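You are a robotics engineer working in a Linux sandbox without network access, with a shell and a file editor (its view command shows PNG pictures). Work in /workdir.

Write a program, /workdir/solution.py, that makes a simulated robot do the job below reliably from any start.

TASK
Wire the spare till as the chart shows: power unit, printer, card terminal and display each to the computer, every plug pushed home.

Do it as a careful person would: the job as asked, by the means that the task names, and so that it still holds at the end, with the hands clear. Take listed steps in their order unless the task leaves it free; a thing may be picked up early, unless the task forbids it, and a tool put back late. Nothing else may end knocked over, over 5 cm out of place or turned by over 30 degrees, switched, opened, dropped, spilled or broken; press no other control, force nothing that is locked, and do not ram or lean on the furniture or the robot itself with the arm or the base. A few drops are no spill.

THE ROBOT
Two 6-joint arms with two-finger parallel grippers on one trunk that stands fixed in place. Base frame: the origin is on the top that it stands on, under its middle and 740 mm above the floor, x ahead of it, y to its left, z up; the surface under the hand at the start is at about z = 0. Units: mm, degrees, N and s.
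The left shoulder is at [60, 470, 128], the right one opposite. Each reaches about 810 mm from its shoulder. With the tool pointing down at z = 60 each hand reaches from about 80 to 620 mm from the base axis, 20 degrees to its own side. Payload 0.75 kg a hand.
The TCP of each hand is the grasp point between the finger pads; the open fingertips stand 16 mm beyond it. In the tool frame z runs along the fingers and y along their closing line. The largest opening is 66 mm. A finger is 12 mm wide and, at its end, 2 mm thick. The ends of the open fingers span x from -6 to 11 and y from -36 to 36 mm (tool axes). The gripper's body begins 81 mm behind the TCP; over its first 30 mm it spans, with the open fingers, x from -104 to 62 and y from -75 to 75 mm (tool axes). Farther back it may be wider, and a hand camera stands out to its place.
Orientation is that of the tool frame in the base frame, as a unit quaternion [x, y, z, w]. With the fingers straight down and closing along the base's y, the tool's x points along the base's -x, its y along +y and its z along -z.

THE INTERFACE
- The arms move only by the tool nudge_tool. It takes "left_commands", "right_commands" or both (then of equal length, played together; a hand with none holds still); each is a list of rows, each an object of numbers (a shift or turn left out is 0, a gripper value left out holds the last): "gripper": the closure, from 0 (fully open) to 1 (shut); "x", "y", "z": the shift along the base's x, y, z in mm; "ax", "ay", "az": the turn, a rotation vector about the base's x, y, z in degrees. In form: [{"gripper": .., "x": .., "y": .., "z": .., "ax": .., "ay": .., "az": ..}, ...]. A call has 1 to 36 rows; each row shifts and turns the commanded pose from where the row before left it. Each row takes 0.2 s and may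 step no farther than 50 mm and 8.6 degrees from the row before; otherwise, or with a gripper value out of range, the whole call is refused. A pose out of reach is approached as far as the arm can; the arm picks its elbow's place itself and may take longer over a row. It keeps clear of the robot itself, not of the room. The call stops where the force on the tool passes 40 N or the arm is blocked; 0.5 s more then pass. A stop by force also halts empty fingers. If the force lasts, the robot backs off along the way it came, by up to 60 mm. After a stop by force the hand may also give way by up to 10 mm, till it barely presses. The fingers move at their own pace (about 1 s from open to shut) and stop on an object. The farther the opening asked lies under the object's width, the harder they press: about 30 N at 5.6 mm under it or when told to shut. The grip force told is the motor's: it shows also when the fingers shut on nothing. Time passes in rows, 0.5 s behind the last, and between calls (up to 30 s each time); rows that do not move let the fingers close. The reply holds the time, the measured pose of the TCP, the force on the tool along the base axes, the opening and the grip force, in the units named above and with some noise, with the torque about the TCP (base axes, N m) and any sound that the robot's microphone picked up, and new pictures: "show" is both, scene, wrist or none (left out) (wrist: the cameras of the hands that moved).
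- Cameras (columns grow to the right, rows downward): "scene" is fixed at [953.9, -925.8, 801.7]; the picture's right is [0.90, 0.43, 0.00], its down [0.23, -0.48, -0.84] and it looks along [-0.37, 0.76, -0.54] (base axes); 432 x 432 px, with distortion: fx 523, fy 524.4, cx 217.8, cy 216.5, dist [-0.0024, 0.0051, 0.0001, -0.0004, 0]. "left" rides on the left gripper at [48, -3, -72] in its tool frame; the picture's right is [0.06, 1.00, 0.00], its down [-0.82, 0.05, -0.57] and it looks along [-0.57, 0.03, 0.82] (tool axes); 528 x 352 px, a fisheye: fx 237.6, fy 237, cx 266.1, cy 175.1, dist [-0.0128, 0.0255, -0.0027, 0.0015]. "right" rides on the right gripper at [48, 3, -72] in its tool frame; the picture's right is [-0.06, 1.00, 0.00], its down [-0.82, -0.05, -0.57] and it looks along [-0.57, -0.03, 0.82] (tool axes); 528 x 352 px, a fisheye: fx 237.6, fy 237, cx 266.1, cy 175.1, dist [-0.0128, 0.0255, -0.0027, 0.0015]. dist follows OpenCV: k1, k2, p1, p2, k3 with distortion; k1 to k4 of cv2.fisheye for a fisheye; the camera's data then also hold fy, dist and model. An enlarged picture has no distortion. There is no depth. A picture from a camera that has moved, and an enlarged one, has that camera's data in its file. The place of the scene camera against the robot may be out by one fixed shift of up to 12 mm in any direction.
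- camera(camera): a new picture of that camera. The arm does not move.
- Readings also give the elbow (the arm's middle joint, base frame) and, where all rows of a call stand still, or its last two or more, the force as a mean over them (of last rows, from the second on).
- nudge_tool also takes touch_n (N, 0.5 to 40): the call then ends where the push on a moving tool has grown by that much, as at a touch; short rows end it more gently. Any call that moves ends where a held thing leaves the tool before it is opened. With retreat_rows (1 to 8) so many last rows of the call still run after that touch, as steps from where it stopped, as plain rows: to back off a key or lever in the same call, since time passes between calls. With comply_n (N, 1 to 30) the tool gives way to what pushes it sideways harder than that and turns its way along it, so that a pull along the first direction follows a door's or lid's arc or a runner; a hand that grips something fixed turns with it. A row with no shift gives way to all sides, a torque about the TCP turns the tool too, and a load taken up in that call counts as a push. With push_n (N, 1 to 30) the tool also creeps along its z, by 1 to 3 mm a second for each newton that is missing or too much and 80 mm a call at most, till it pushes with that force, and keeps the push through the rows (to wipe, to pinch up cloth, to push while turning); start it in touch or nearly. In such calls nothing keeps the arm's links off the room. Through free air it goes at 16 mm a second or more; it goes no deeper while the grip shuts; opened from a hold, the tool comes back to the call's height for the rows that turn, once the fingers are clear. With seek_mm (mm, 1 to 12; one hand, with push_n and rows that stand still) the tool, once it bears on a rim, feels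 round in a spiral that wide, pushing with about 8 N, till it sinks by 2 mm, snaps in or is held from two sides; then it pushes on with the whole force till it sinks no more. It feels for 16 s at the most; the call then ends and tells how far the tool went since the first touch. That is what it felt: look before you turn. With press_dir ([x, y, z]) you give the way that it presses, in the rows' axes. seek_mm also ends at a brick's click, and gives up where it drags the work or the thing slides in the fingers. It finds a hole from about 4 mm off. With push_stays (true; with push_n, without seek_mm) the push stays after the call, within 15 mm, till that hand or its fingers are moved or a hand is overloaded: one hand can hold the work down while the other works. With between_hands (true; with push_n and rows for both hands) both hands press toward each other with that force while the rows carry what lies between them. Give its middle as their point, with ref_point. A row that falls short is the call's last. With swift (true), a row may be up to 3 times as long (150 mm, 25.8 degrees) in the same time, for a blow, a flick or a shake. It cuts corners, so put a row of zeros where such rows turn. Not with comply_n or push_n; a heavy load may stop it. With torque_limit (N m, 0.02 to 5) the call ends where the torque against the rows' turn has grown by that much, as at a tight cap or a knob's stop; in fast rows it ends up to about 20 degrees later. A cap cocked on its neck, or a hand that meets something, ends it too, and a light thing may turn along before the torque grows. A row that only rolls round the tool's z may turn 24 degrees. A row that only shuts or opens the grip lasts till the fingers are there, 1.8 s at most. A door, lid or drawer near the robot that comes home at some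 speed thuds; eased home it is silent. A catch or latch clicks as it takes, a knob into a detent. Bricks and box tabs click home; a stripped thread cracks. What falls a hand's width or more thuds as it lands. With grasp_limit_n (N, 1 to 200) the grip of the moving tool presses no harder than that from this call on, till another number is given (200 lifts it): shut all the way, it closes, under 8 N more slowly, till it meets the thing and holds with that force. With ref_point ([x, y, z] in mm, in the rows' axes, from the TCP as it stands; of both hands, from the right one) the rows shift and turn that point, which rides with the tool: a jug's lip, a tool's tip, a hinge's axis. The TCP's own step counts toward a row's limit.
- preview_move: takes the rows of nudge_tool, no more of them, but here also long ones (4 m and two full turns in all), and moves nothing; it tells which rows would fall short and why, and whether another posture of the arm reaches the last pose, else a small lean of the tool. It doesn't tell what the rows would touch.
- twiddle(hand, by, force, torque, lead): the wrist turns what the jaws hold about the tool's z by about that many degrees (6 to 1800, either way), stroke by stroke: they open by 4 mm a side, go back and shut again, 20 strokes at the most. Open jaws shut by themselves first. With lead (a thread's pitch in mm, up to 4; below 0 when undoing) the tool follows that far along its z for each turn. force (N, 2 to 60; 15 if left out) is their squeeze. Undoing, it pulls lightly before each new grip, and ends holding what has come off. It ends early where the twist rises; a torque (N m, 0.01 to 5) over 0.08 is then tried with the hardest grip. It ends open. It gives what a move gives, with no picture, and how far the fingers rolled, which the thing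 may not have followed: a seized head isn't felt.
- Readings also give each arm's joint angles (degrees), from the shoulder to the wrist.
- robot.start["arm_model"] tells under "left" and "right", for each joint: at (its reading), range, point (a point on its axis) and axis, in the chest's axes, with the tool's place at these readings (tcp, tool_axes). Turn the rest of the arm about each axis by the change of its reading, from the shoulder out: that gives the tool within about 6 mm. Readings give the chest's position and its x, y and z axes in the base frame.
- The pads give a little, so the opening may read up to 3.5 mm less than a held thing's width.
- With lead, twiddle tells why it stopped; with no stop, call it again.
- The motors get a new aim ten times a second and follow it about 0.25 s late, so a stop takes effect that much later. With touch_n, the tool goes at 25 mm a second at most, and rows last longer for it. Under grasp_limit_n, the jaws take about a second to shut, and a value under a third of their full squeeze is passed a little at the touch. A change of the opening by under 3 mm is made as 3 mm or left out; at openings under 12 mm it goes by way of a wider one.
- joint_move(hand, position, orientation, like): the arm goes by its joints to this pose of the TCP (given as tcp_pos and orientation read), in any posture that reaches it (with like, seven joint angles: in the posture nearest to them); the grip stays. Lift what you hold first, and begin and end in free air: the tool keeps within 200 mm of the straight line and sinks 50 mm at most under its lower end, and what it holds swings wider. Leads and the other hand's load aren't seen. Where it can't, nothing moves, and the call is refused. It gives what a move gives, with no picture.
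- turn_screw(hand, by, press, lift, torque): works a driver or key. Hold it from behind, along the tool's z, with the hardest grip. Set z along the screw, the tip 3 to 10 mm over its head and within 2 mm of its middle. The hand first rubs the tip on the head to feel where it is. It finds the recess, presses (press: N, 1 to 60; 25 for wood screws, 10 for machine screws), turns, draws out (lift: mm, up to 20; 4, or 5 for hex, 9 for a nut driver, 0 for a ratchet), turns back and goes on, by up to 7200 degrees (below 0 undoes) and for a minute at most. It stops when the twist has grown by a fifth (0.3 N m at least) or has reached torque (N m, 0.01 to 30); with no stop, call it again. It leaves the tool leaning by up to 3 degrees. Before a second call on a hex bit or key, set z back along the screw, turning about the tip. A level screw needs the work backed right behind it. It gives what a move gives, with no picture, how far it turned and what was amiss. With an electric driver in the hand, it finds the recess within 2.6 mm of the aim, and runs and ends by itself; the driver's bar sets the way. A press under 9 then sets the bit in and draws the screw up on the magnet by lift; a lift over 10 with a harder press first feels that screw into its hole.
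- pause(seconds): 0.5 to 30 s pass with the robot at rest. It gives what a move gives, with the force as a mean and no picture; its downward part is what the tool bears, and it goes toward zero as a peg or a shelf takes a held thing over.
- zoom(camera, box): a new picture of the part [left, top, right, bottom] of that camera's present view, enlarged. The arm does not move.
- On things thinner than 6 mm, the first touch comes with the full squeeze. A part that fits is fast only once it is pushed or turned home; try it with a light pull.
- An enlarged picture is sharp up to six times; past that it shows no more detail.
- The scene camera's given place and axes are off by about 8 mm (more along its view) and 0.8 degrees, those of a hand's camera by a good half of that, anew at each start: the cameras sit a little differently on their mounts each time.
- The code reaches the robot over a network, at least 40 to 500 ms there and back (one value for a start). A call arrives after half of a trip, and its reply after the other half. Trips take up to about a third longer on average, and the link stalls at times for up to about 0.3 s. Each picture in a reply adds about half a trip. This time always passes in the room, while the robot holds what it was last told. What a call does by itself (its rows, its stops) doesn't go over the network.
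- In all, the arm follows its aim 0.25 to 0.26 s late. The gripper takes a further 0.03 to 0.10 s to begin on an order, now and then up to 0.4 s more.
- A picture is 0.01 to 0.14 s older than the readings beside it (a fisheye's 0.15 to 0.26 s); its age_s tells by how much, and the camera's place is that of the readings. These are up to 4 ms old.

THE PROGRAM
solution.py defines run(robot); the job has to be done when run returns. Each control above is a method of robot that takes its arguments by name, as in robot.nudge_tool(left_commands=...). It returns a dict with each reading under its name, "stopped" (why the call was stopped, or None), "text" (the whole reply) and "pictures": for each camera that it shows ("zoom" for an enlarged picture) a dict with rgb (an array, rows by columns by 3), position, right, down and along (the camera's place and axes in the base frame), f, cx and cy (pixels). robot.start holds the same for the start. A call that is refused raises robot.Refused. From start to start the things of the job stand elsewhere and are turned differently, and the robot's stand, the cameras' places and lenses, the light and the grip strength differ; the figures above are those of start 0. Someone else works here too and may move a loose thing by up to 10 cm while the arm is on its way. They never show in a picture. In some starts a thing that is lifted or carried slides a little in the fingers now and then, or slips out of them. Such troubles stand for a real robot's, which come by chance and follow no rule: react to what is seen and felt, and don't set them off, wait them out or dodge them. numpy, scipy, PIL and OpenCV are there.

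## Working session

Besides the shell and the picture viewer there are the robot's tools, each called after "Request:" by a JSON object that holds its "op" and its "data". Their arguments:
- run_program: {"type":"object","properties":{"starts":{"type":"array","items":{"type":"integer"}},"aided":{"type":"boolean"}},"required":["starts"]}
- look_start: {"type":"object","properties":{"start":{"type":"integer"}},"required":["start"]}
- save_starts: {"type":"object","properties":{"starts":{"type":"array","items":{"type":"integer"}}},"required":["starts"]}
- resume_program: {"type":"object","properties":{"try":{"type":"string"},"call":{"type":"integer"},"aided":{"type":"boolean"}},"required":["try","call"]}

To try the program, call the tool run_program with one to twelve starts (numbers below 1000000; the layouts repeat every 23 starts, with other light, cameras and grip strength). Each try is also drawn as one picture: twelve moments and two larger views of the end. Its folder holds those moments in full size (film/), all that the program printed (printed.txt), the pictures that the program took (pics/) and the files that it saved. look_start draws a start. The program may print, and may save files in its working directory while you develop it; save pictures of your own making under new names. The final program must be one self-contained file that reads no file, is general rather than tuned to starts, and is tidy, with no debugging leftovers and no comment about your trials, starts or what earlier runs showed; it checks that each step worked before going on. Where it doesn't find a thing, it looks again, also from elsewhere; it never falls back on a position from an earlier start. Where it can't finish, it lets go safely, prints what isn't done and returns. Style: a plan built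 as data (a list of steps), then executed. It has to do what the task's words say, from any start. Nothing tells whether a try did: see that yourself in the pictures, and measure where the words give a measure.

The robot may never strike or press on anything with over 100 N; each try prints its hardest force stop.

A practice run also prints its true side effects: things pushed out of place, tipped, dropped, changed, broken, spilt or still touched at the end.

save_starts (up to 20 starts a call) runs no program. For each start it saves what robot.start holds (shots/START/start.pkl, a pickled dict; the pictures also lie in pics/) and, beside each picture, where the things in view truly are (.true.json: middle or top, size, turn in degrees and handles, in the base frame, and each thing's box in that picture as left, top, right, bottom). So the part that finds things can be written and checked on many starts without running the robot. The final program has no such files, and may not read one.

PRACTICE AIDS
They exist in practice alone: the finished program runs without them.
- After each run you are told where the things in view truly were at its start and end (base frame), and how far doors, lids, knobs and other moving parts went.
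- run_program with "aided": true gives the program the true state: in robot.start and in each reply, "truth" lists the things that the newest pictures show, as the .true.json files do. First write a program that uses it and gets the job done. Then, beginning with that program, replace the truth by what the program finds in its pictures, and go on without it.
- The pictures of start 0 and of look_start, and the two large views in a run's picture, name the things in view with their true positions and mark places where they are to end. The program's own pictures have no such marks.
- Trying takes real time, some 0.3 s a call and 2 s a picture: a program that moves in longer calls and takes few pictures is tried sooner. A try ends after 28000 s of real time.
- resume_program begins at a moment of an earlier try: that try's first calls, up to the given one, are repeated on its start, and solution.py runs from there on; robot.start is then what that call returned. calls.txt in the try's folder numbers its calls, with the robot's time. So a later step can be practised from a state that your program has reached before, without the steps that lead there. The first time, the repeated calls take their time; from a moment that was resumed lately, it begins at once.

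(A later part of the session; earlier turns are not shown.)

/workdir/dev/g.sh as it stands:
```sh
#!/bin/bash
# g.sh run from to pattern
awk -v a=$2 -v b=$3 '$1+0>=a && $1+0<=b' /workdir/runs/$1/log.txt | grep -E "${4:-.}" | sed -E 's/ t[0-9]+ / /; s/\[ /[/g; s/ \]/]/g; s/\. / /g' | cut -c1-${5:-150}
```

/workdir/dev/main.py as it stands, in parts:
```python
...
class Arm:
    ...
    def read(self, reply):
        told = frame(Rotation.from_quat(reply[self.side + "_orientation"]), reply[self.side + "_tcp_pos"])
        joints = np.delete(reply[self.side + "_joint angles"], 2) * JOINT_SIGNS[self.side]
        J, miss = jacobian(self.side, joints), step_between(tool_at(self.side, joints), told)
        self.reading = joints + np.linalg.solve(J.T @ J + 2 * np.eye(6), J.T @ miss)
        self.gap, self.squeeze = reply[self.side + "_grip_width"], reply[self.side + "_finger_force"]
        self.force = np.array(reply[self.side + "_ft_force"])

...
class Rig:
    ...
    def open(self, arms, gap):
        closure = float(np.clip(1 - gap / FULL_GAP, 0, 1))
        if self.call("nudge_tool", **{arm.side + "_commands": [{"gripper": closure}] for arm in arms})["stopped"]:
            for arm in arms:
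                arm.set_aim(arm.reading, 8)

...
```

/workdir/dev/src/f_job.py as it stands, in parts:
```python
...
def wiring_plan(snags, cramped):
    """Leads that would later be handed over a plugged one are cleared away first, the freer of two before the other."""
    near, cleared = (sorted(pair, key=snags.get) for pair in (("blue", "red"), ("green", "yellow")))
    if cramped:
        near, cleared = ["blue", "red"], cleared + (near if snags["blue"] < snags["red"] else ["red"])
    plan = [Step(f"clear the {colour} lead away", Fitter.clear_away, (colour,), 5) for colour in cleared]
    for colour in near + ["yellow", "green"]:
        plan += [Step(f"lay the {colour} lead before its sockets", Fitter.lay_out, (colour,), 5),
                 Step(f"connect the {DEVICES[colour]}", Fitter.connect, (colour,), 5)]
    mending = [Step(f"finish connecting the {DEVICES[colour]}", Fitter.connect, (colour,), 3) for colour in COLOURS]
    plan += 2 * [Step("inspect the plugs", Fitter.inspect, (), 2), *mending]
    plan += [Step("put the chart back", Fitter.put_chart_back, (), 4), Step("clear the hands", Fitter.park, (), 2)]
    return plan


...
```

```bash
cd /workdir; awk 'NR>=1900' solution.py
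```

```text
            self.calibrate_arm(arm, rays)

    def calibrate_mount(self, arm):
        shots = []
        for gap in (13, 36, FULL_GAP):
            self.rig.open([arm], gap)
            shots.append((self.rig.hand_view(arm, FINGER_BOX), arm.gap))
        arm.mount = fit_mount(arm.mount, shots)

    def calibrate_arm(self, arm, rays):
        """Shows a hand's camera its own fingers, and enough labels and plugs that the scene camera sees too."""
        bench, choices, sightings = self.bench, [], []
        side = np.sign(bench.local(shoulder(arm.side))[1])
        for count, (x, y, z) in enumerate(CALIBRATION_TARGETS, 1):
            choices += bench.choices(arm, self.look_at(apply(bench.row, [x, side * y, z]), arm), rays)
            if count == 3:
                self.calibrate_mount(arm)
            sightings = bench.likeliest(choices) if count >= 3 else []
            if len(sightings) >= 7:
                break
        bench.sightings += sightings
        bench.calibrate()

    def find_devices(self):
        """Looks along the row for the devices whose labels have not been seen yet."""
        bench = self.bench
        for y in (-290, 290, -190, 190):
            if len(bench.along) < 2 * len(COLOURS):
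                target = apply(bench.row, [0, y, SOCKET_Z + LABEL_UP])
                arm = min(self.rig.arms, key=lambda arm: length(target - shoulder(arm.side)))
                bench.note_labels(arm, self.look_at(target, arm))
        for colour in COLOURS:
            bench.sockets(colour)

    def chart_views(self):
        """The scene camera's view of where the chart may stand, and then each hand's, with the fingers above it."""
        middle = apply(self.bench.row, [-280, 0, 0]) * [1, 0, 0]
        yield self.rig.scene_view(middle + lattice((-160, 160), (-400, 400), (200, 330)))
        lookouts = ((400, 200), (400, 280)) if middle[0] < 300 else ((270, 400), (270, 330))
        for (x, y), arm in product(lookouts, self.rig.arms):
            place = np.array([x, y * SIDES[arm.side], 320])
            self.travel(arm, shift(*place) @ pointing_down(bearing(middle - place), -80))
            view = self.rig.hand_view(arm, WIDE_BOX)
            self.park()
            yield view

    def locate_chart(self):
        self.park()
        for chart in map(find_chart, self.chart_views()):
            if chart is not None:
                self.bench.chart = chart
                return
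        raise Trouble("the chart is not in sight")

    def lead_targets(self, colour):
        """Where to look for a lead: where it is thought to lie, along the table, and round what has turned up."""
        def ends_and_middle(points):
            first = points[length(points - points.mean(0)).argmax()]
            return np.array([first, points[length(points - first).argmax()], points.mean(0)])

        bench = self.bench
        sweep = apply(bench.row, lattice([120], range(-500, 501, 200), [0]))
        targets = ends_and_middle(np.r_[bench.cords[colour], bench.laid.get(colour, [sweep.mean(0)])])
        yield from targets
        yield from (spot for spot in sweep[np.argsort(length(sweep - targets[2]))] if len(bench.cords[colour]) < 500)
        if len(bench.cords[colour]):
            yield from (spot for spot in ends_and_middle(bench.cords[colour]) if length(targets - spot).min() > 40)

    def find_lead(self, colour, found, from_close=False):
        """Looks with the scene camera, then with the hands. Tells whether enough of a lead has been found."""
        bench = self.bench
        self.park()
        bench.calibrate()
        bench.forget_leads()
        bench.note_leads(bench.table_view(), colour, np.inf)
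        if from_close:
            bench.plugs = []
        for target in self.lead_targets(colour):
            if found():
                break
            bench.note_leads(self.look_at(target), colour, HAND_SIGHT)
        return found()

    def find_snags(self):
        """Sees which leads lie under others, or are wound round them."""
        self.park()
        view = self.bench.table_view()
        for colour in COLOURS:
            self.bench.forget_leads()
            self.bench.note_leads(view, colour, np.inf)
            self.snags[colour] = self.bench.snag(view, colour)

    # The chart

    def set_chart_aside(self):
        bench = self.bench
        self.locate_chart()
        middle = apply(bench.row, [25, 0, 0])[0]
        rooms = [[arm_clearance([(chart, np.array([8, CHART_HALF, CHART_TOP]))], side,
                                joints_for(side, shift(middle, -20 * sign, 50) @ pointing_down(0)), 0)
                  for side, sign in SIDES.items()] for chart in (bench.chart, CHART_ASIDE)]
        if min(rooms[0]) < min(10, *rooms[1]):
            if self.chart_home is None:
                self.chart_home = bench.chart
            self.carry_chart(CHART_ASIDE)

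    def put_chart_back(self):
        if self.chart_home is not None:
            self.locate_chart()
            self.carry_chart(self.chart_home)

    def chart_grip(self, arm, places):
        """A grip on the chart's top edge that the arm reaches at all these places."""
        y, lean = options(range(110, 191, 20), range(0, 66, 5))
        sign = SIDES[arm.side]
        grips = shift(0, sign * y, CHART_TOP - 8 - lean / 6) @ pointing_down(-90 * sign, -lean)
        tools = np.array([shift(z=z) @ place @ grips for place in places for z in (0, 50)])
        wrists = length(wrist_of(arm.side, tools)[..., :2])
        cost = (shortfall(arm.reach_room(tools), 30) + shortfall(arm.joint_room(joints_for(arm.side, tools)), 12)
                + shortfall(wrists - 60, 80)).max(0) + np.abs(y - 160) / 200 + np.abs(lean - 30) / 200
        return grips[cost.argmin()]

    def carry_chart(self, goal):
        """Lifts the chart a little with both hands and stands it at the goal."""
        rig, bench, start = self.rig, self.bench, self.bench.chart
        grips = {arm: self.chart_grip(arm, (start, goal)) for arm in rig.arms}

        def swing(postures):
            rig.follow({arm: np.linspace(arm.joints, posture, 15)[1:] for arm, posture in postures.items()})

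        def to_height(z, rows):
            rises = {arm: np.linspace(0, z + grip[2, 3] - arm.pose[2, 3], rows) for arm, grip in grips.items()}
            rig.follow({arm: joints_for(arm.side, shift(z=rise) @ arm.pose) for arm, rise in rises.items()})

        def move(a, b, pace):
            step = step_between(a, b)
            t = np.linspace(0, 1, int(max(length(step[:3]), 3 * abs(step[5])) / pace) + 2)[1:]
            places = shift(*np.outer(step[:3], t)) @ a @ turn(Z, step[5] * t)
            rig.follow({arm: joints_for(arm.side, places @ grip) for arm, grip in grips.items()})

        clear, lifted = shift(z=50), shift(z=16)
        rig.open(rig.arms, FULL_GAP)
        above = {arm: joints_for(arm.side, clear @ start @ grip) for arm, grip in grips.items()}
        swing({arm: np.r_[arm.rest[0], joints[1:]] for arm, joints in above.items()})
        swing(above)
        try:
            move(clear @ start, start, 8)
            rig.open(rig.arms, 0)
            if min(arm.gap for arm in rig.arms) < 0.8:
                raise Trouble("the chart is not between the fingers")
            move(start, lifted @ start, 4)
            move(lifted @ start, lifted @ goal, 10)
            bench.chart = goal
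        finally:
            for z, rows in ((0, 6), (50, 6)):
                with suppress(Trouble):
                    to_height(z, rows)
                rig.open(rig.arms, FULL_GAP)
            swing({arm: np.r_[arm.rest[0], arm.joints[1:]] for arm in rig.arms})
            swing({arm: arm.rest for arm in rig.arms})
        self.locate_chart()
        feet = [[0, -100, 0], [0, 100, 0]]
        if length(apply(bench.chart, feet) - apply(goal, feet)).max() > 25:
            raise Trouble("the chart does not stand where it was put")

    # Whole leads

    def see_cord(self, colour, pinch):
        """Finds the piece to be pinched with the hand's camera. Gives how far off it is, and how high it lies."""
        bench, arm = self.bench, pinch.arm
        view = self.rig.hand_view(arm, arm.box_round(pinch.spot, 65))
        bench.hide_devices(view, 12)
        off_cord = cv2.distanceTransform(1 - view.coloured(colour), cv2.DIST_L2, 5) / view.scale_at(pinch.spot)
        likeness = np.where(view.hidden, 0.3, np.maximum(1 - off_cord / 6, 0) ** 2).astype(np.float32)
        piece = bench.cords[colour][length(bench.cords[colour] - pinch.spot) < 45][::2]
        slant = self.rig.scene_pose[:3, 3] - pinch.spot
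        guesses = lattice(range(-16, 17, 2), range(-16, 17, 2), range(0, 43, 3))
        shifts = guesses * [1, 1, 0] + guesses[:, 2:] * slant / slant[2]
        match = sample(likeness, view.project(piece + shifts[:, None]), 0.3).mean(1)
        best = (match - (length(guesses[:, :2]) / 40) ** 2 - guesses[:, 2] / 300).argmax()
        if match[best] < (0.29 if self.setbacks else 0.45):  # a device may hide most of it
            raise Trouble("the cord is not where it was seen")
        return shifts[best]

    def pinch_cord(self, colour, pinch):
        rig, arm = self.rig, pinch.arm
        rig.open([arm], PINCH_GAP)
        self.travel(arm, pinch.lift[1], floor=CARRY_Z)
        rig.play({arm: [arm.aim]}, 0)
        x, y, height = self.see_cord(colour, pinch)
        on_table, level = shift(x, y) @ above_table(pinch.lift[0], 4, 0), height - 7
        for _ in range(3):
            for above, pace in ((22, 10), (13, 5), (7, 5)):
                rig.glide(arm, shift(z=max(level, 0) + above) @ on_table, pace)
            rig.sink(arm, on_table[2, 3] + (level if level > 2 else -14), on_table[2, 3])
            rig.open([arm], 0)
            if 0.6 < arm.gap < 5:
                return
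            level = height + 3 if arm.gap >= 5 else level - 9
            rig.open([arm], PINCH_GAP)
        raise Trouble("the fingers did not get the cord alone")

    def haul(self, colour, haul):
        """Lifts a lead by its bend, so that its plugs hang free, and lays it down."""
        rig, arm = self.rig, haul.pinch.arm
        self.pinch_cord(colour, haul.pinch)
        rig.glide(arm, haul.pinch.lift[1:], 18, 2)
        rig.glide(arm, haul.swing, 20, 4)
        if haul.lay is not None:
            self.bench.laid[colour] = apply(haul.lay, SLACK_LEAD)
        rig.glide(arm, haul.laying, 14)
        slipped = arm.gap < 0.4
        self.release(arm)
        if slipped:
            raise Trouble("the cord has slipped out of the fingers")

    def tug(self, colour, wanted):
        """Draws the part of a lead near a point onto open table."""
        tug = cheapest(Hauler(self.bench, colour, self.chance).tugs(wanted))
        if tug is None:
            raise Trouble("the lead is out of sight or out of reach")
        self.haul(colour, tug)

    def lift_off(self, colour):
        """Takes a lead off a device by a piece that lies on the table, and lays it along the open strip's middle."""
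        bench = self.bench
        piece = bench.open_piece(colour, self.chance)

        def costs(lays):
            x, way = bench.local(apply(lays, [[0, 0, 0], [-BEND_BACK, 0, 0]]))[..., 0], inverse(piece) @ lays
            return ((x - 95) ** 2).sum(1) / 300 + length(way[:, :3, 3]) / 200 + np.abs(yaw_of(way)) / 45

        haul = cheapest(Hauler(bench, colour, self.chance).hauls(piece, costs, np.inf))
        if haul is None:
            self.tug(colour, piece[:3, 3])
        else:
            self.haul(colour, haul)

    def move_lead(self, colour, goal_costs):
        """Hauls a lead, with one hand or with both in turn, to where a cost is least."""
        bench, relay_cost = self.bench, 0.6
        for moves in range(6):
            self.find_lead(colour, lambda: bench.bend(colour) is not None or bench.overhangs(colour))
            bend, anchors = bench.bend(colour, 15), [*bench.plugs, bench.row]
            if bench.overhangs(colour):
                self.tug(colour, bench.farthest(colour, bench.row @ shift(-1e5)))
            elif bend is None and bench.draped(colour):
                self.lift_off(colour)
            elif bend is None:
                self.tug(colour, bench.farthest(colour, anchors[self.setbacks % len(anchors)]))
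            elif self.setbacks == 2 and not moves:  # a bend that stands up is not where it seems to lie
                self.tug(colour, bench.farthest(colour, bend))
            elif haul := cheapest(Hauler(bench, colour, self.chance).hauls(bend, goal_costs, relay_cost)):
                self.haul(colour, haul)
                if haul.final:
                    return
                relay_cost *= 3
            else:
                self.tug(colour, bend[:3, 3])
        raise Trouble("the lead does not get there")

    def clear_away(self, colour):
        """Takes a lead beyond the end of the row where its device stands, to a place of its own."""
        bench = self.bench
        side = np.sign(sum(map(bench.along.get, bench.sockets(colour))))

        def costs(lays):
            points = apply(lays, SLACK_LEAD[::3])
            x, y, _ = np.moveaxis(bench.local(points), -1, 0)
            short = ROW_HALF + np.interp(x, (20, 80), (70, 0)) - side * y
            cost = (np.maximum(short, 0) / 40 + np.hypot(2 * (x - 110), y) / 1000).mean(1)
            cost += np.maximum(x - TABLE_FRONT + 40, np.abs(y) - TABLE_HALF + 60).max(1).clip(0) / 100
            cost += 0.3 * (1 + side * lays[:, :3, X] @ bench.row[:3, Y])  # best with the plugs towards the middle
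            points = points[cost < 3]
            cost[cost < 3] += (3 * nearness(bench.clutter(colour), points, 50) + 0.3 * ~bench.in_sight(points)).mean(1)
            return cost

        self.move_lead(colour, costs)

    def lay_out(self, colour):
        self.move_lead(colour, lambda lays: Router(self.bench, colour, self.chance).lay_costs(lays))

    # Plugs

    def gripping_as_seen(self, arm, colour, plug, grip):
        """The tool's pose for a grip. It follows a plug that a twist in its cord rolls, as far as there is room."""
        table = apply(plug, CORNERS * BODY[colour])[:, 2].min()
        roll = np.degrees(np.arcsin(plug[2, Y]))
        lying = flat(*plug[:2, 3], apply(plug, [grip.along, 0, 0])[2] - table, yaw_of(plug))
        tools = shift(z=table) @ gripping(colour, lying @ turn(X, np.linspace(roll * (abs(roll) > 6), 0, 6)), grip)
        joints = joints_for(arm.side, tools)
        room = np.min([arm.reach_room(tools), arm.joint_room(joints),
                       arm_clearance(self.bench.obstacles(), arm.side, joints, arm.gap)], 0)
        return tools[np.minimum(room, 3).argmax()]

    def pick(self, arm, colour, plug, grip):
        """Takes a plug off the table, guided by the hand's camera. Gives the tool's pose in the plug's frame."""
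        rig, bench = self.rig, self.bench
        rig.open([arm], jaw_gap(colour, grip))
        self.travel(arm, shift(z=HOVER) @ gripping(colour, plug, grip), floor=CARRY_Z)
        rig.play({arm: [arm.aim]}, 0)
        view = rig.hand_view(arm, arm.box_round(plug[:3, 3], 65))
        bench.hide_devices(view, 12)
        near = find_plugs(view, colour, lambda points: length(points - plug[:3, 3]) < 35)
        seen = min(near, key=lambda found: length(step_between(plug, found)), default=plug)
        seen, share, _ = refine_plug(view, colour, seen, (5, 5, 5, 4, 4, 4))
        if share < 0.4 or length(step_between(plug, seen)[[0, 1, 5]]) > 28:
            raise Trouble("the plug is not where it was seen")
        bench.note(arm, view, seen[:3, 3], bench.scene_ray(plug[:3, 3]))

        rig.glide(arm, shift(z=15) @ self.gripping_as_seen(arm, colour, seen, grip))
        view = rig.hand_view(arm, arm.box_round(seen[:3, 3], 36))
        seen, share, _ = refine_plug(view, colour, seen, (4, 4, 4, 3, 3, 3))
        if share < 0.4:
            raise Trouble("the plug is not between the fingers")
        rig.settle(arm, self.gripping_as_seen(arm, colour, seen, grip), PAD, GRIP_TOLERANCE)
        if seen[2, X] < -0.08:  # its springy cord lifts its rear, so it is pressed flat in a light grip
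            rig.open([arm], 2 * BODY[colour][1] - 2)
            rig.sink(arm, arm.pose[2, 3] - 10, arm.pose[2, 3])
        rig.open([arm], 0)
        if abs(arm.gap + 1.3 - 2 * BODY[colour][1]) > 1.6:
            raise Trouble(f"the jaws shut to {arm.gap} mm, which is not the plug's width")
        if bench.clutter(colour).query((seen @ tip_of(colour))[:2, 3])[0] < 12:
            rig.glide(arm, shift(*-20 * seen[:2, X], 6) @ arm.pose)  # out from under another cord
        rig.glide(arm, shift(z=HOVER) @ arm.pose)
        return see_hold(rig, arm, colour, hold_of(colour, grip), LOOSE_HOLD)

    def put_down(self, arm, tool):
        self.travel(arm, shift(z=HOVER) @ tool, 16, CARRY_Z)
        self.rig.glide(arm, shift(z=1) @ tool, 8)
        self.release(arm)

    def plug_in(self, arm, socket, hold):
        """Tells whether the plug went home. If it did not, it is still held."""
        insertion = Insertion(self.bench, arm, socket, hold)
        if not insertion.feasible:
            return False
        self.travel(arm, shift(z=15) @ insertion.tool(-24), 16, CARRY_Z)
        return self.insert(insertion)

    def insert(self, insertion):
        self.doubtful.add(insertion.socket)
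        home = insertion.run()
        if home or insertion.place[0] > 0:
            self.release(insertion.arm)
            if not home:
                raise Trouble("the plug sticks in its socket without having snapped home")
            self.bench.filled.add(insertion.socket)
        self.doubtful.discard(insertion.socket)
        return home

    def reseat(self, socket):
        """Looks whether a plug has been left in a socket, and pushes it home unless it sits flush."""
        rig, bench, colour = self.rig, self.bench, socket.colour
        _, arm, lean, _ = min(entry_choices(bench, socket), key=lambda choice: choice[0])
        grip = rear_grip(lean)
        rig.open([arm], FULL_GAP)
        self.travel(arm, shift(z=HOVER) @ gripping(colour, bench.seated_pose(socket), grip), floor=CARRY_Z)
        rig.play({arm: [arm.aim]})
        view = rig.hand_view(arm, arm.box_round(bench.socket_pose(socket)[:3, 3], 55))
        out, plug = bench.see_seat(view, socket)
        if out > TIP[colour][0]:
            self.doubtful.discard(socket)
        elif out < FLUSH:
            self.doubtful.discard(socket)
            bench.filled.add(socket)
        else:
            rig.open([arm], jaw_gap(colour, grip))
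            rig.settle(arm, self.gripping_as_seen(arm, colour, plug, grip), PAD, GRIP_TOLERANCE)
            rig.open([arm], 0)
            insertion = Insertion(bench, arm, socket, inverse(plug) @ arm.pose)
            insertion.pose = plug @ shift(out + BODY[colour][0])
            insertion.pose[:3, :3] = bench.socket_pose(socket)[:3, :3]
            if not self.insert(insertion):
                raise Trouble("the plug has come out again")

    def move_plug(self, router, move):
        """Takes a plug into its socket, or else to a better place. Tells whether it went home."""
        arm, socket, plug, grip, spots = move
        hold = self.pick(arm, socket.colour, plug, grip)
        if not spots:
            if self.plug_in(arm, socket, hold):
                return True
            hold, spots = see_hold(self.rig, arm, socket.colour, hold, LOOSE_HOLD), router.spots(socket)
        self.put_down(arm, router.set_down(arm, hold, arm.joints[5], *spots)[1])
        return False

    def rearrange(self, colour):
        """Lays a loose lead out anew, or draws the free end of one that is half plugged in onto open table."""
        bench = self.bench
        seated = [bench.seated_pose(socket) for socket in bench.filled if socket.colour == colour]
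        if seated:
            self.tug(colour, bench.plugs[0][:3, 3] if bench.plugs else bench.farthest(colour, seated[0]))
        else:
            self.lay_out(colour)

    def connect(self, colour):
        """Plugs a lead in. The more often its plugs have been shifted in vain, the more awkward a grip will do."""
        bench, detour, stuck = self.bench, 0.6, self.setbacks > 1
        for socket in self.doubtful & set(bench.sockets(colour)):
            self.reseat(socket)
        while bench.loose(colour):
            if detour > 2.5:
                raise Trouble("a plug does not come to lie so that it can be plugged in")
            found = self.find_lead(colour, lambda: len(bench.plugs) == bench.loose(colour), self.setbacks == 1)
            router = Router(bench, colour, self.chance)
            move = router.next_move(detour) if found and not stuck else None
            detour, stuck = detour + 0.45, False
            if move is None:
                self.rearrange(colour)
            elif self.move_plug(router, move):
                detour = 0.6

    def inspect(self):
        """Sees that each plug still sits flush. If the scene camera leaves a doubt, it gets a closer look later."""
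        self.park()
        scene = self.bench.table_view()
        self.doubtful |= {socket for socket in self.bench.filled if self.bench.see_seat(scene, socket)[0] > FLUSH}
        self.bench.filled -= self.doubtful


# ---------------------------------------------------------------------------------------------- plan

Step = namedtuple("Step", "purpose skill arguments tries")

SURVEY = [Step("find the computer", Fitter.find_row, (), 2),
          Step("calibrate the cameras and the arms", Fitter.calibrate, (), 2),
          Step("stand the chart clear of the arms", Fitter.set_chart_aside, (), 3),
          Step("calibrate on what the chart has hidden", Fitter.calibrate, (), 2),
          Step("find the other devices", Fitter.find_devices, (), 3),
          Step("see how the leads lie", Fitter.find_snags, (), 2)]


def wiring_plan(snags, cramped):
    """Leads that would later be handed over a plugged one are cleared away first, the freer of two before the other."""
    near, far = (sorted(pair, key=snags.get) for pair in (("blue", "red"), ("green", "yellow")))
    cleared, near = (far + near[:1], near[::-1]) if cramped else (far, near)
    plan = [Step(f"clear the {colour} lead away", Fitter.clear_away, (colour,), 5) for colour in cleared]
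    for colour in near + ["yellow", "green"]:
        plan += [Step(f"lay the {colour} lead before its sockets", Fitter.lay_out, (colour,), 5),
                 Step(f"connect the {DEVICES[colour]}", Fitter.connect, (colour,), 5)]
    mending = [Step(f"finish connecting the {DEVICES[colour]}", Fitter.connect, (colour,), 3) for colour in COLOURS]
    plan += 2 * [Step("inspect the plugs", Fitter.inspect, (), 2), *mending]
    plan += [Step("put the chart back", Fitter.put_chart_back, (), 4), Step("clear the hands", Fitter.park, (), 2)]
    return plan


def execute(fitter, plan):
    """Does the steps in turn. Tells whether the job can go on, which needs the computer to have been found."""
    for step in plan:
        if not fitter.attempt(*step):
            print(f"Not done: {step.purpose}")
        if fitter.bench.row is None:
            return False
    return True


def run(robot):
    fitter = Fitter(robot)
    if execute(fitter, SURVEY):
        execute(fitter, wiring_plan(fitter.snags, fitter.bench.cramped))
    for colour in COLOURS:
        if fitter.bench.loose(colour):
            print(f"Not done: the {DEVICES[colour]} is not connected")
```

```bash
cd /workdir/dev; cat mk.sh final.sh; ./mk.sh "resume=('072_start293',776),steps=14"; cat ../solution.py; cat dbg.py | head -120; ./g.sh 072_start293 700 1000 'move|Trouble|step' 200 | head -40
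```

```text
#!/bin/bash
# usage: mk.sh 'steps=4' | mk.sh "resume=('020_start0',123),only=True"
cd /workdir/dev; cat src/*.py > main.py; python -c "import main" || exit 1
cat > /workdir/solution.py <<F
import sys; sys.path.insert(0,'/workdir/dev')
import dbg
def run(robot): dbg.run(robot,$1)
F
#!/bin/bash
cd /workdir/dev; cat src/*.py | grep -v '^\s*DBG(' > /workdir/solution.py; cd /workdir; python -c "import solution" && python -m pyflakes solution.py 2>/dev/null; grep -c DBG solution.py; wc -l solution.py
import sys; sys.path.insert(0,'/workdir/dev')
import dbg
def run(robot): dbg.run(robot,resume=('072_start293',776),steps=14)
"""dev wrapper: logging, checkpoints"""
import sys,os,pickle,zlib,time,traceback,glob,json,numpy as np,cv2
import main as M
np.set_printoptions(precision=1,suppress=True,linewidth=200)
class Proxy:
    def __init__(s,robot,n=0): s._r=robot; s.start=robot.start; s.Refused=robot.Refused; s.n=n; s.last=robot.start; s.truth=None
    def __getattr__(s,name):
        f=getattr(s._r,name)
        def g(**k):
            try: r=f(**k)
            except s.Refused as e: log('REFUSED',name,str(e)[:200]); raise
            s.n+=1
            if s.n>2200: raise SystemError('cap')
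            if 'clock' in r: s.last=r
            if r.get('truth') and r.get('pictures'): s.truth=r['truth']
            if r.get('stopped') or r.get('heard'): log('  !',r.get('stopped') or '',r.get('heard',''))
            return r
        return g
P=None; F=None; OUT=None; LAG=[]; STEP=0
def fmt(a):
    if isinstance(a,np.ndarray) and a.shape==(4,4): return str(np.r_[a[:3,3],M.Rotation.from_matrix(a[:3,:3]).as_euler('xyz',degrees=True)])
    if isinstance(a,M.Arm): return a.side
    if isinstance(a,(float,np.floating)): return '%.2f'%a
    if isinstance(a,(list,tuple)): return '('+' '.join(map(fmt,a))+')'
    return str(a)
def log(*a):
    OUT.write('%d t%.0f '%(P.n,P.last.get('clock',0))+' '.join(' '.join(map(fmt,a)).split())+'\n'); OUT.flush()
M.DBG=log; M.print=lambda *a:log('PRINT',*a)
def hook(obj,name,before=None,after=None):
    f=getattr(obj,name)
    def g(*a,**k):
        if before: before(*a,**k)
        r=f(*a,**k)
        if after: after(r,*a,**k)
        return r
    g.__name__=name; setattr(obj,name,g)
def saveview(v,name):
    cv2.imwrite(f'w{P.n:04d}_{name}.jpg',np.clip(v.img,0,255).astype(np.uint8)[...,::-1],[cv2.IMWRITE_JPEG_QUALITY,94,cv2.IMWRITE_JPEG_SAMPLING_FACTOR,cv2.IMWRITE_JPEG_SAMPLING_FACTOR_444])
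    VIEWS[P.n]=dict(name=name,focal=v.focal,centre=v.centre,pose=v.pose,jpg=open(f'w{P.n:04d}_{name}.jpg','rb').read(),hidden=cv2.imencode('.png',v.hidden)[1]); os.remove(f'w{P.n:04d}_{name}.jpg')
VIEWS={}; CK={}
def checkpoint(what,*args):
    if "haul" in vars(F): return
    r=F.rig.robot; F.rig.robot=None
    CK[P.n]=zlib.compress(pickle.dumps((F,STEP,what,args)),1); F.rig.robot=r; log('CK',what)
def blank(p): return {**p,'rgb':np.zeros_like(p['rgb'])}
def truth(c):
    return [np.r_[t['centre'],M.wrap(t['yaw']+90),t.get('tilt',0)] for t in (P.truth or []) if t['name']==c+' plug']
def holdfmt(h):
    p=M.apply(h,M.PAD[:3,3]); return np.r_[p,np.degrees(np.arctan2(-h[0,2],-h[2,2])),np.degrees(h[1,2]),np.degrees(h[1,0])]
def note(kind):
    def after(r,view,*a,**k):
        if P.n in VIEWS: VIEWS[P.n].setdefault('fits',[]).append((kind,a,r))
    return after
hook(M.Rig,'hand_view',after=lambda v,rig,arm,box:(saveview(v,arm.side),VIEWS[P.n].update(tool=arm.pose,gap=arm.gap)))
hook(M.Rig,'scene_view',after=lambda v,*a:saveview(v,'scene'))
hook(M.Rig,'follow',before=lambda rig,c,*a:LAG.append({arm.side:[arm.reading] for arm in c}),after=lambda r,rig,c,*a:[LAG[-1][arm.side].extend([arm.reading,arm.aim,np.array(c[arm])[-2:]-arm.offsets,arm.lag.copy(),P.n]) for arm in c])
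WR=[]
hook(M.Rig,'call',after=lambda r,rig,c,**k:WR.append((P.n,c,r['stopped'],{a.side:(a.reading,a.aim.copy(),np.r_[a.force,r[a.side+'_ft_torque']],a.side+'_commands' in k or k.get('hand')==a.side,k.get('like')) for a in rig.arms})))
hook(M,'refine_plug',after=note('plug')); hook(M,'fit_socket',after=note('socket'))
exec(open('/workdir/dev/hooks.py').read())
def run(robot,resume=None,steps=None,only=False,exp=None):
    global P,F,OUT,STEP
    OUT=open('log.txt','w'); P=Proxy(robot); t0=time.time(); c0=time.process_time(); first=0
    try:
        if resume:
            d,n=resume; F,STEP,what,args=pickle.loads(zlib.decompress(pickle.load(open(glob.glob(f'/workdir/runs/{d}/ck.pkl')[0],'rb'))[n])); P.n=n; F.rig.robot=P; first=STEP
            globals()['ARGS']=args; vars(F).setdefault('doubtful',set())
            if what!='step' and not exp:
                try: getattr(F,what)(*args); first+=1
                except M.Trouble as t: log('PRINT trouble',t); F.let_go()
        else:
            if 'scene' not in P.start.get('pictures',{}): P.start={**P.start,'pictures':{c:robot.camera(camera=c)['pictures'][c] for c in ('scene','left','right')}}
            F=M.Fitter(P); F.rig.scene=blank(F.rig.scene)
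            for arm in F.rig.arms: arm.lens=blank(arm.lens)
        for STEP in range(first,0 if only else steps or 40):
            plan=M.SURVEY+M.wiring_plan(F.snags,STEP>=len(M.SURVEY) and F.bench.cramped)
            if STEP>=len(plan): break
            log('== STEP',STEP,plan[STEP][0]); checkpoint('step')
            if not F.attempt(*plan[STEP]): log('PRINT Not done')
        if exp: exec(open('/workdir/dev/'+exp).read(),{**vars(M),'F':F,'log':log,'truth':truth,'P':P})
        if not only: F.park(*F.rig.arms); F.bench.table_view()
    except Exception: log(traceback.format_exc())
    log('END real %.0f cpu %.0f filled %d'%(time.time()-t0,time.process_time()-c0,len(F.bench.filled)))
    pickle.dump(WR,open('wr.pkl','wb')); pickle.dump(CK,open('ck.pkl','wb')); pickle.dump(LAG,open('lag.pkl','wb')); N=list(VIEWS)
    for i in range(4): pickle.dump({n:VIEWS[n] for n in N[i::4]},open(f'views{i}.pkl','wb'))
735 CK step
776 CK step
818 CK step
846 CK step
875 CK step
912 CK step
947 CK step
```

```bash
cd /workdir/dev; grep -E 'STEP|PRINT' ../runs/072_start293/log.txt | cut -c1-160; python -c "print(293%23)"
```

```text
0 t0 == STEP 0 find the computer
14 t6 == STEP 1 calibrate the cameras and the arms
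56 t65 == STEP 2 stand the chart clear of the arms
77 t110 == STEP 3 calibrate on what the chart has hidden
77 t110 == STEP 4 find the other devices
77 t110 == STEP 5 see how the leads lie
85 t110 == STEP 6 clear the green lead away
142 t224 == STEP 7 clear the yellow lead away
173 t273 == STEP 8 lay the blue lead before its sockets
273 t435 == STEP 9 connect the printer
370 t546 == STEP 10 lay the red lead before its sockets
433 t687 == STEP 11 connect the power unit
526 t801 == STEP 12 lay the yellow lead before its sockets
557 t857 == STEP 13 connect the card terminal
614 t919 PRINT Setback in trying to connect the card terminal: the plug is not in the fingers
835 t1248 PRINT Setback in trying to connect the card terminal: a plug does not come to lie so that it can be plugged in
1045 t1504 == STEP 14 lay the green lead before its sockets
1075 t1561 == STEP 15 connect the display
1171 t1672 == STEP 16 inspect the plugs
1182 t1682 == STEP 17 finish connecting the power unit
1182 t1682 == STEP 18 finish connecting the printer
1182 t1682 == STEP 19 finish connecting the card terminal
1182 t1682 == STEP 20 finish connecting the display
1182 t1682 == STEP 21 inspect the plugs
1190 t1682 == STEP 22 finish connecting the power unit
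1190 t1682 == STEP 23 finish connecting the printer
1190 t1682 == STEP 24 finish connecting the card terminal
1190 t1682 == STEP 25 finish connecting the display
1190 t1682 == STEP 26 put the chart back
1209 t1723 == STEP 27 clear the hands
17
```

Request:
{"op": "resume_program", "data": {"try": "072_start293", "call": 776, "aided": true}}

```text
start 293: the program ran to its end; ended at 1297 s after 116 calls; force stops 1, the hardest at 40 N; side effects: none; picture: runs/077_start293/film.png
truly, at the start (base frame, mm): red lead middle [474.0, 147.0, 3.0]; red plug middle [533.0, 29.0, 6.0], turned -164.0 degrees; red plug middle [487.0, 16.0, 6.0], turned -164.0 degrees; blue lead middle [671.0, 183.0, -1.0]; blue plug middle [629.0, 58.0, 6.0], turned 151.0 degrees; blue plug middle [587.0, 81.0, 6.0], turned 151.0 degrees; yellow lead middle [519.0, -315.0, 4.0]; yellow plug middle [526.0, -181.0, 6.0], turned 3.0 degrees; yellow plug middle [477.0, -188.0, 6.0], turned 10.0 degrees; green lead middle [532.0, -260.0, 3.0]; green plug middle [622.0, -165.0, 6.0], turned -34.0 degrees; green plug middle [583.0, -137.0, 6.0], turned -33.0 degrees; wiring chart middle [184.0, 61.0, 210.0], turned 75.0 degrees
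truly, at the end (base frame, mm): red lead middle [557.0, -245.0, 18.0]; red plug middle [440.0, -360.0, 36.0], turned 90.0 degrees; red plug middle [440.0, -128.0, 36.0], turned 90.0 degrees; blue lead middle [564.0, -159.0, 16.0]; blue plug middle [441.0, -245.0, 36.0], turned 90.0 degrees; blue plug middle [441.0, -76.0, 36.0], turned 90.0 degrees; yellow lead middle [552.0, 49.0, 18.0]; yellow plug middle [439.0, -25.0, 36.0], turned 88.0 degrees; yellow plug middle [439.0, 129.0, 36.0], turned 89.0 degrees; green lead middle [552.0, 451.0, 3.0]; green plug middle [529.0, 311.0, 6.0], turned 178.0 degrees; green plug middle [554.0, 338.0, 6.0], turned 159.0 degrees
```

```bash
cd /workdir/dev; cut -c1-170 ../runs/077_start293/log.txt | grep -vE 'settle|aim' | head -70; ls ../runs/077_start293
```

```text
776 t1163 == STEP 13 connect the card terminal
776 t1163 CK step
778 t1171 cal 69 [11.9 4.9 11.1 0.4 0.2 0. -0.5 0.1 0.1 3.2 2. -1. -0.9 -0.1 -0.1 4.4 0.7 -2.4] [421.6 -43.2 0.5] [-310.7 -195.4 179.4 299.5]
786 t1171 survey yellow ([484. -28. 238.]) (667 684 905 1259)
786 t1171 CK step
786 t1171 PICK right yellow [484. -28. 238.] [ -2. 180. -12. 0. 9.]
791 t1184 plugfit ([ 484.4 -27. 5. -0. -0.2 -122.7] 0.76 0.76)
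793 t1185 plugfit ([ 484.4 -27.6 5.3 -0.6 -1.7 -122.4] 0.88 0.88)
801 t1194 plugfit ([ 478.5 -26.5 31.3 -0.2 -1.4 -113. ] 0.90 0.59)
801 t1194 hold [-1.3 -0. -0.1 12.3 -0.2 -0.1] gap 14.80 ([ 482. -36. 33. -113. 91.] [ 439. 130. 36. -180. 91.])
801 t1194 PUT right [ 486.8 -26.7 22.1 167.5 12. -134.2]
810 t1210 cal 70 [12. 4.8 10.7 0.4 0.2 0. -0.5 0.1 0.1 3.2 2. -1. -1. -0.1 -0.1 4.4 0.7 -2.4] [421.6 -43.2 0.5] [-310.7 -195.4 179.4 299.6]
818 t1210 survey yellow ([482. -24. 231.]) (665 681 887 1257)
818 t1210 CK step
818 t1210 PICK right yellow [482. -24. 231.] [-11. 0. 6. -10. -27.]
824 t1228 plugfit ([ 482.2 -22.9 4.8 0.1 1.4 -129.8] 0.87 0.73)
826 t1230 plugfit ([ 482.2 -23.3 4.8 -0.9 2.6 -130.2] 0.89 0.89)
830 t1234 plugfit ([ 476.6 -24. 45.8 -9.7 0.7 -150.8] 0.95 0.74)
830 t1234 hold [-15.8 0.5 0.5 6.4 0.6 6. ] gap 15.30 ([ 480. -32. 47. -151. 91.] [439. 130. 36. 179. 91.])
830 t1234 PLUG right (yellow computer)
830 t1234 CK plug_in
835 t1240 plugfit ([474.6 -15.7 44.4 -0.6 7.9 179.8] 0.86 0.67)
835 t1240 hold [-15.9 0.5 0.7 6.6 0.5 6. ] gap 15.30 ([477. -23. 46. 179. 84.] [439. 130. 36. 179. 91.])
836 t1240 socketfit ([ 421.8 -17.2 34.9 -0. 0.5 -179.4] 0.73)
838 t1242 plugfit ([ 466.5 -16.1 38.3 -0.1 5.5 -179. ] 0.93 0.70)
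838 t1242 hold [-15.8 0.5 0.5 6.5 0.7 5.9] gap 15.10 ([ 469. -23. 40. -180. 86.] [439. 130. 36. 179. 91.])
839 t1242 socketfit ([ 421.7 -17.3 34.5 -0.1 0.7 -179.4] 1.00)
841 t1243 plugfit ([ 460.1 -17. 36.7 -0.4 4.2 -179.6] 0.94 0.72)
841 t1243 hold [-15.7 0.5 0.4 6.4 0.8 5.8] gap 15.10 ([ 463. -24. 38. -180. 88.] [439. 130. 36. 179. 91.])
842 t1243 socketfit ([ 421.3 -17.1 34.4 -0.1 0.8 -179.4] 0.98)
843 t1245 near [-4.7 0.1 0.5]
844 t1246 near [-3.5 0.2 0.5]
845 t1247 enter 0 [ 2.9 -0.2 -1. ]
846 t1248 enter 3 [3.5 0.8 0.2]
847 t1250 push 12 [ 9.1 1. -0.1 -0.1 0.9 -0.2] [12.7 -0.4 0.6] steady
848 t1251 push 18 [ 9.7 1.5 -0.1 -0.3 0.8 -0.2] [17.3 -4.7 3.2] steady
849 t1253 push 22 [ 9.8 2.1 0.2 -0.5 0.9 0.3] [25.1 2.5 3.3] steady
850 t1255 ! stopped in row 5 (right hand): the force on the tool passed its limit at 40 N (the readings are from after the stop); the commanded pose is now the measured o
856 t1263 withdraw True [-36.3 33.2 0.9]
859 t1266 plugfit ([470.9 -17.4 33.5 -1. 5.9 177.8] 0.89 0.71)
859 t1266 hold [-14.7 0.3 1.4 7. 1.4 3.3] gap 15.10 ([474. -25. 35. 177. 85.] [439. 129. 36. 179. 90.])
861 t1268 plugfit ([ 472.1 -16.5 36.3 0.3 1.8 -179.4] 0.93 0.75)
861 t1268 hold [-14.5 0.4 3.4 12.5 1.2 3.4] gap 15.10 ([ 475. -24. 39. -180. 84.] [439. 129. 36. 179. 90.])
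862 t1268 socketfit ([ 422.1 -17.1 35. -0.3 0.7 -179.4] 0.78)
864 t1269 plugfit ([ 466. -14.5 39.9 -0.8 6. -179.5] 0.91 0.73)
864 t1269 hold [-14.6 0.3 1.1 6.5 1.4 3.1] gap 15.10 ([ 469. -22. 42. -180. 86.] [439. 129. 36. 179. 90.])
865 t1269 socketfit ([ 421.6 -17.1 34.7 -0.3 0.8 -179.4] 0.92)
867 t1271 plugfit ([ 460. -17.4 36.3 -0.2 4.5 -179.5] 0.92 0.73)
867 t1271 hold [-14.6 0.3 1. 6.5 1.4 3.1] gap 15.10 ([ 463. -25. 38. -180. 87.] [439. 129. 36. 179. 90.])
868 t1271 socketfit ([ 420.9 -17.4 34.3 -0.2 0.9 -179.4] 1.00)
869 t1272 near [-5.5 0.8 -0.4]
870 t1273 near [-3.1 0.2 0.1]
871 t1275 enter 0 [ 2.9 -0.4 -1.1]
872 t1276 enter 3 [ 4. -0.2 -0.9]
873 t1277 push 8.00 [ 6.9 -0.2 -1.1 -0.2 1.4 0.2] [ 5. -3. -0.3]
874 t1278 push 8.00 [ 8.2 0.1 -0.3 -0.2 1.2 -0.2] [ -5.3 -20.4 4.2]
875 t1279 push 8.00 [ 8.3 0.5 -0. -0.2 1. -0. ] [ 2.5 -11.5 -2.3]
876 t1280 push 12.00 [10.8 1.4 -0.2 -0.1 0.2 0.4] [ 7.5 -7.8 -5.8]
877 t1281 ! snap
877 t1281 push 12.00 [13.4 1.4 -0.9 -0.1 -0.5 0.8] [ 8.5 -8.6 -3.3] snap
878 t1282 after [13.5 1.1 -0.9 -0.5 -0.3 0.8] [ 6. -11.5 7.5]
892 t1296 END real 186 cpu 9 filled 6
calls.txt
ck.pkl
film
film.png
lag.pkl
log.txt
pics
printed.txt
solution.py
views0.pkl
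views1.pkl
views2.pkl
views3.pkl
wr.pkl
```

```bash
cd /workdir/dev; python - <<'E'
p='src/f_job.py'; s=open(p).read()
old='''    near, cleared = (sorted(pair, key=snags.get) for pair in (("blue", "red"), ("green", "yellow")))
    if cramped:
        near, cleared = ["blue", "red"], cleared + (near if snags["blue"] < snags["red"] else ["red"])
'''
new='''    near, far = (sorted(pair, key=snags.get) for pair in (("blue", "red"), ("green", "yellow")))
    cleared, near = (far + near, ["blue", "red"]) if cramped else (far, near)
'''
assert old in s
open(p,'w').write(s.replace(old,new))
E
./mk.sh 'steps=14'; grep -n -A8 'def cramped' src/*.py; python s.py '076*' | cut -c1-220
```

```text
src/d_bench.py:46:    def cramped(self):
src/d_bench.py-47-        """Whether the printer's lead, once plugged in, crosses the strip of table that both arms reach."""
src/d_bench.py-48-        return self.local([0, 0, 0])[1] - self.along[Socket("blue", "computer")] < 45
src/d_bench.py-49-
src/d_bench.py-50-    def on_table(self, points):
src/d_bench.py-51-        x, y, _ = np.moveaxis(self.local(points), -1, 0)
src/d_bench.py-52-        return (x > np.where(np.abs(y) > ROW_HALF, -320, -12)) & (x < TABLE_FRONT + 30) & (np.abs(y) < TABLE_HALF - 15)
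src/d_bench.py-53-
src/d_bench.py-54-    def in_sight(self, points):
297  |1:?????? |6:RL |7:RL |8:LR |9:LL |10:rrrI*16.00RrlI*18 |11:R |12:rI*20.00rI*18 |13:L 704 t1194 1596 151 filled 4
313  |1:?????? |6:RL |7:RL |8:LR |9:LR |10:rI*22rI*16.00 |11:R |12:rI*16.00rI*18 |13:?L 626 t1135 1543 135 filled 4
315  |1:?????? |6:RL |7:RL |8:LR |9:LR |10:rI*18rI*12.00 |11:?R |12:rI*20.00rI*16.00 |13:L 635 t1138 1532 151 filled 4
320  |1:?????? |6:RL |7:RL |8:LR |9:LL |10:rrrrI*20.00rlIlIFwlIFwlI*18 |11:??R |12:rI*20.00rI*18 |13:L 937 t1400 1908 167 filled 4
322  |1:?????? |6:RL |7:RL |8:LR |9:LR |10:rI*18rI*16.00 |11:R |12:rI*16.00rI*18 |13:?L 608 t1070 1501 129 filled 4
336  |1:?????? |6:RL |7:RL |8:LR |9:LR |10:rI*18rI*16.00 |11:R |12:rI*20.00rI*22 |13:?L 632 t969 1419 137 filled 4
343  |1:?????? |6:RL |7:RL |8:LR |9:LL |10:rr(379 plug is not where it was s)???r????rI*12.00????R????R?????r????lI*22 |11:R |12:rI*16.00r(805 plug is not where it was s)???R??rI*18 |13:?L 941 t1981 2288 201 filled 4
345  |1:?????? |6:RL |7:RL |8:LR |9:LR |10:rI*16.00rI*18 |11:R |12:rI*12.00rI*12 |13:??L 616 t971 1380 132 filled 4
366  |1:?????? |6:RL |7:RL |8:LR |9:LL |10:rrrI*16.00RrlI*18 |11:R |12:rI*20.00rI*18 |13:?L 769 t1079 1558 149 filled 4
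389  |1:?????? |6:RL |7:RL |8:LR |9:LL |10:rrrI*12.00rlIw*16.00 |11:?R |12:rI*16.00rI*22 |13:?L 724 t1161 1563 139 filled 4
412  |1:?????? |6:RL |7:RL |8:LR |9:LL |10:rrrI*16.00RrlI*18 |11:R |12:rI*12.00rI*22 |13:?L 778 t1206 1656 146 filled 4
1033  |1:?????? |6:RL |7:RL |8:LR |9:LL |10:rrrI*16.00llI*18 |11:R |12:rI*16.00rIF |13:?L 715 t1352 1753 139 filled 4
```

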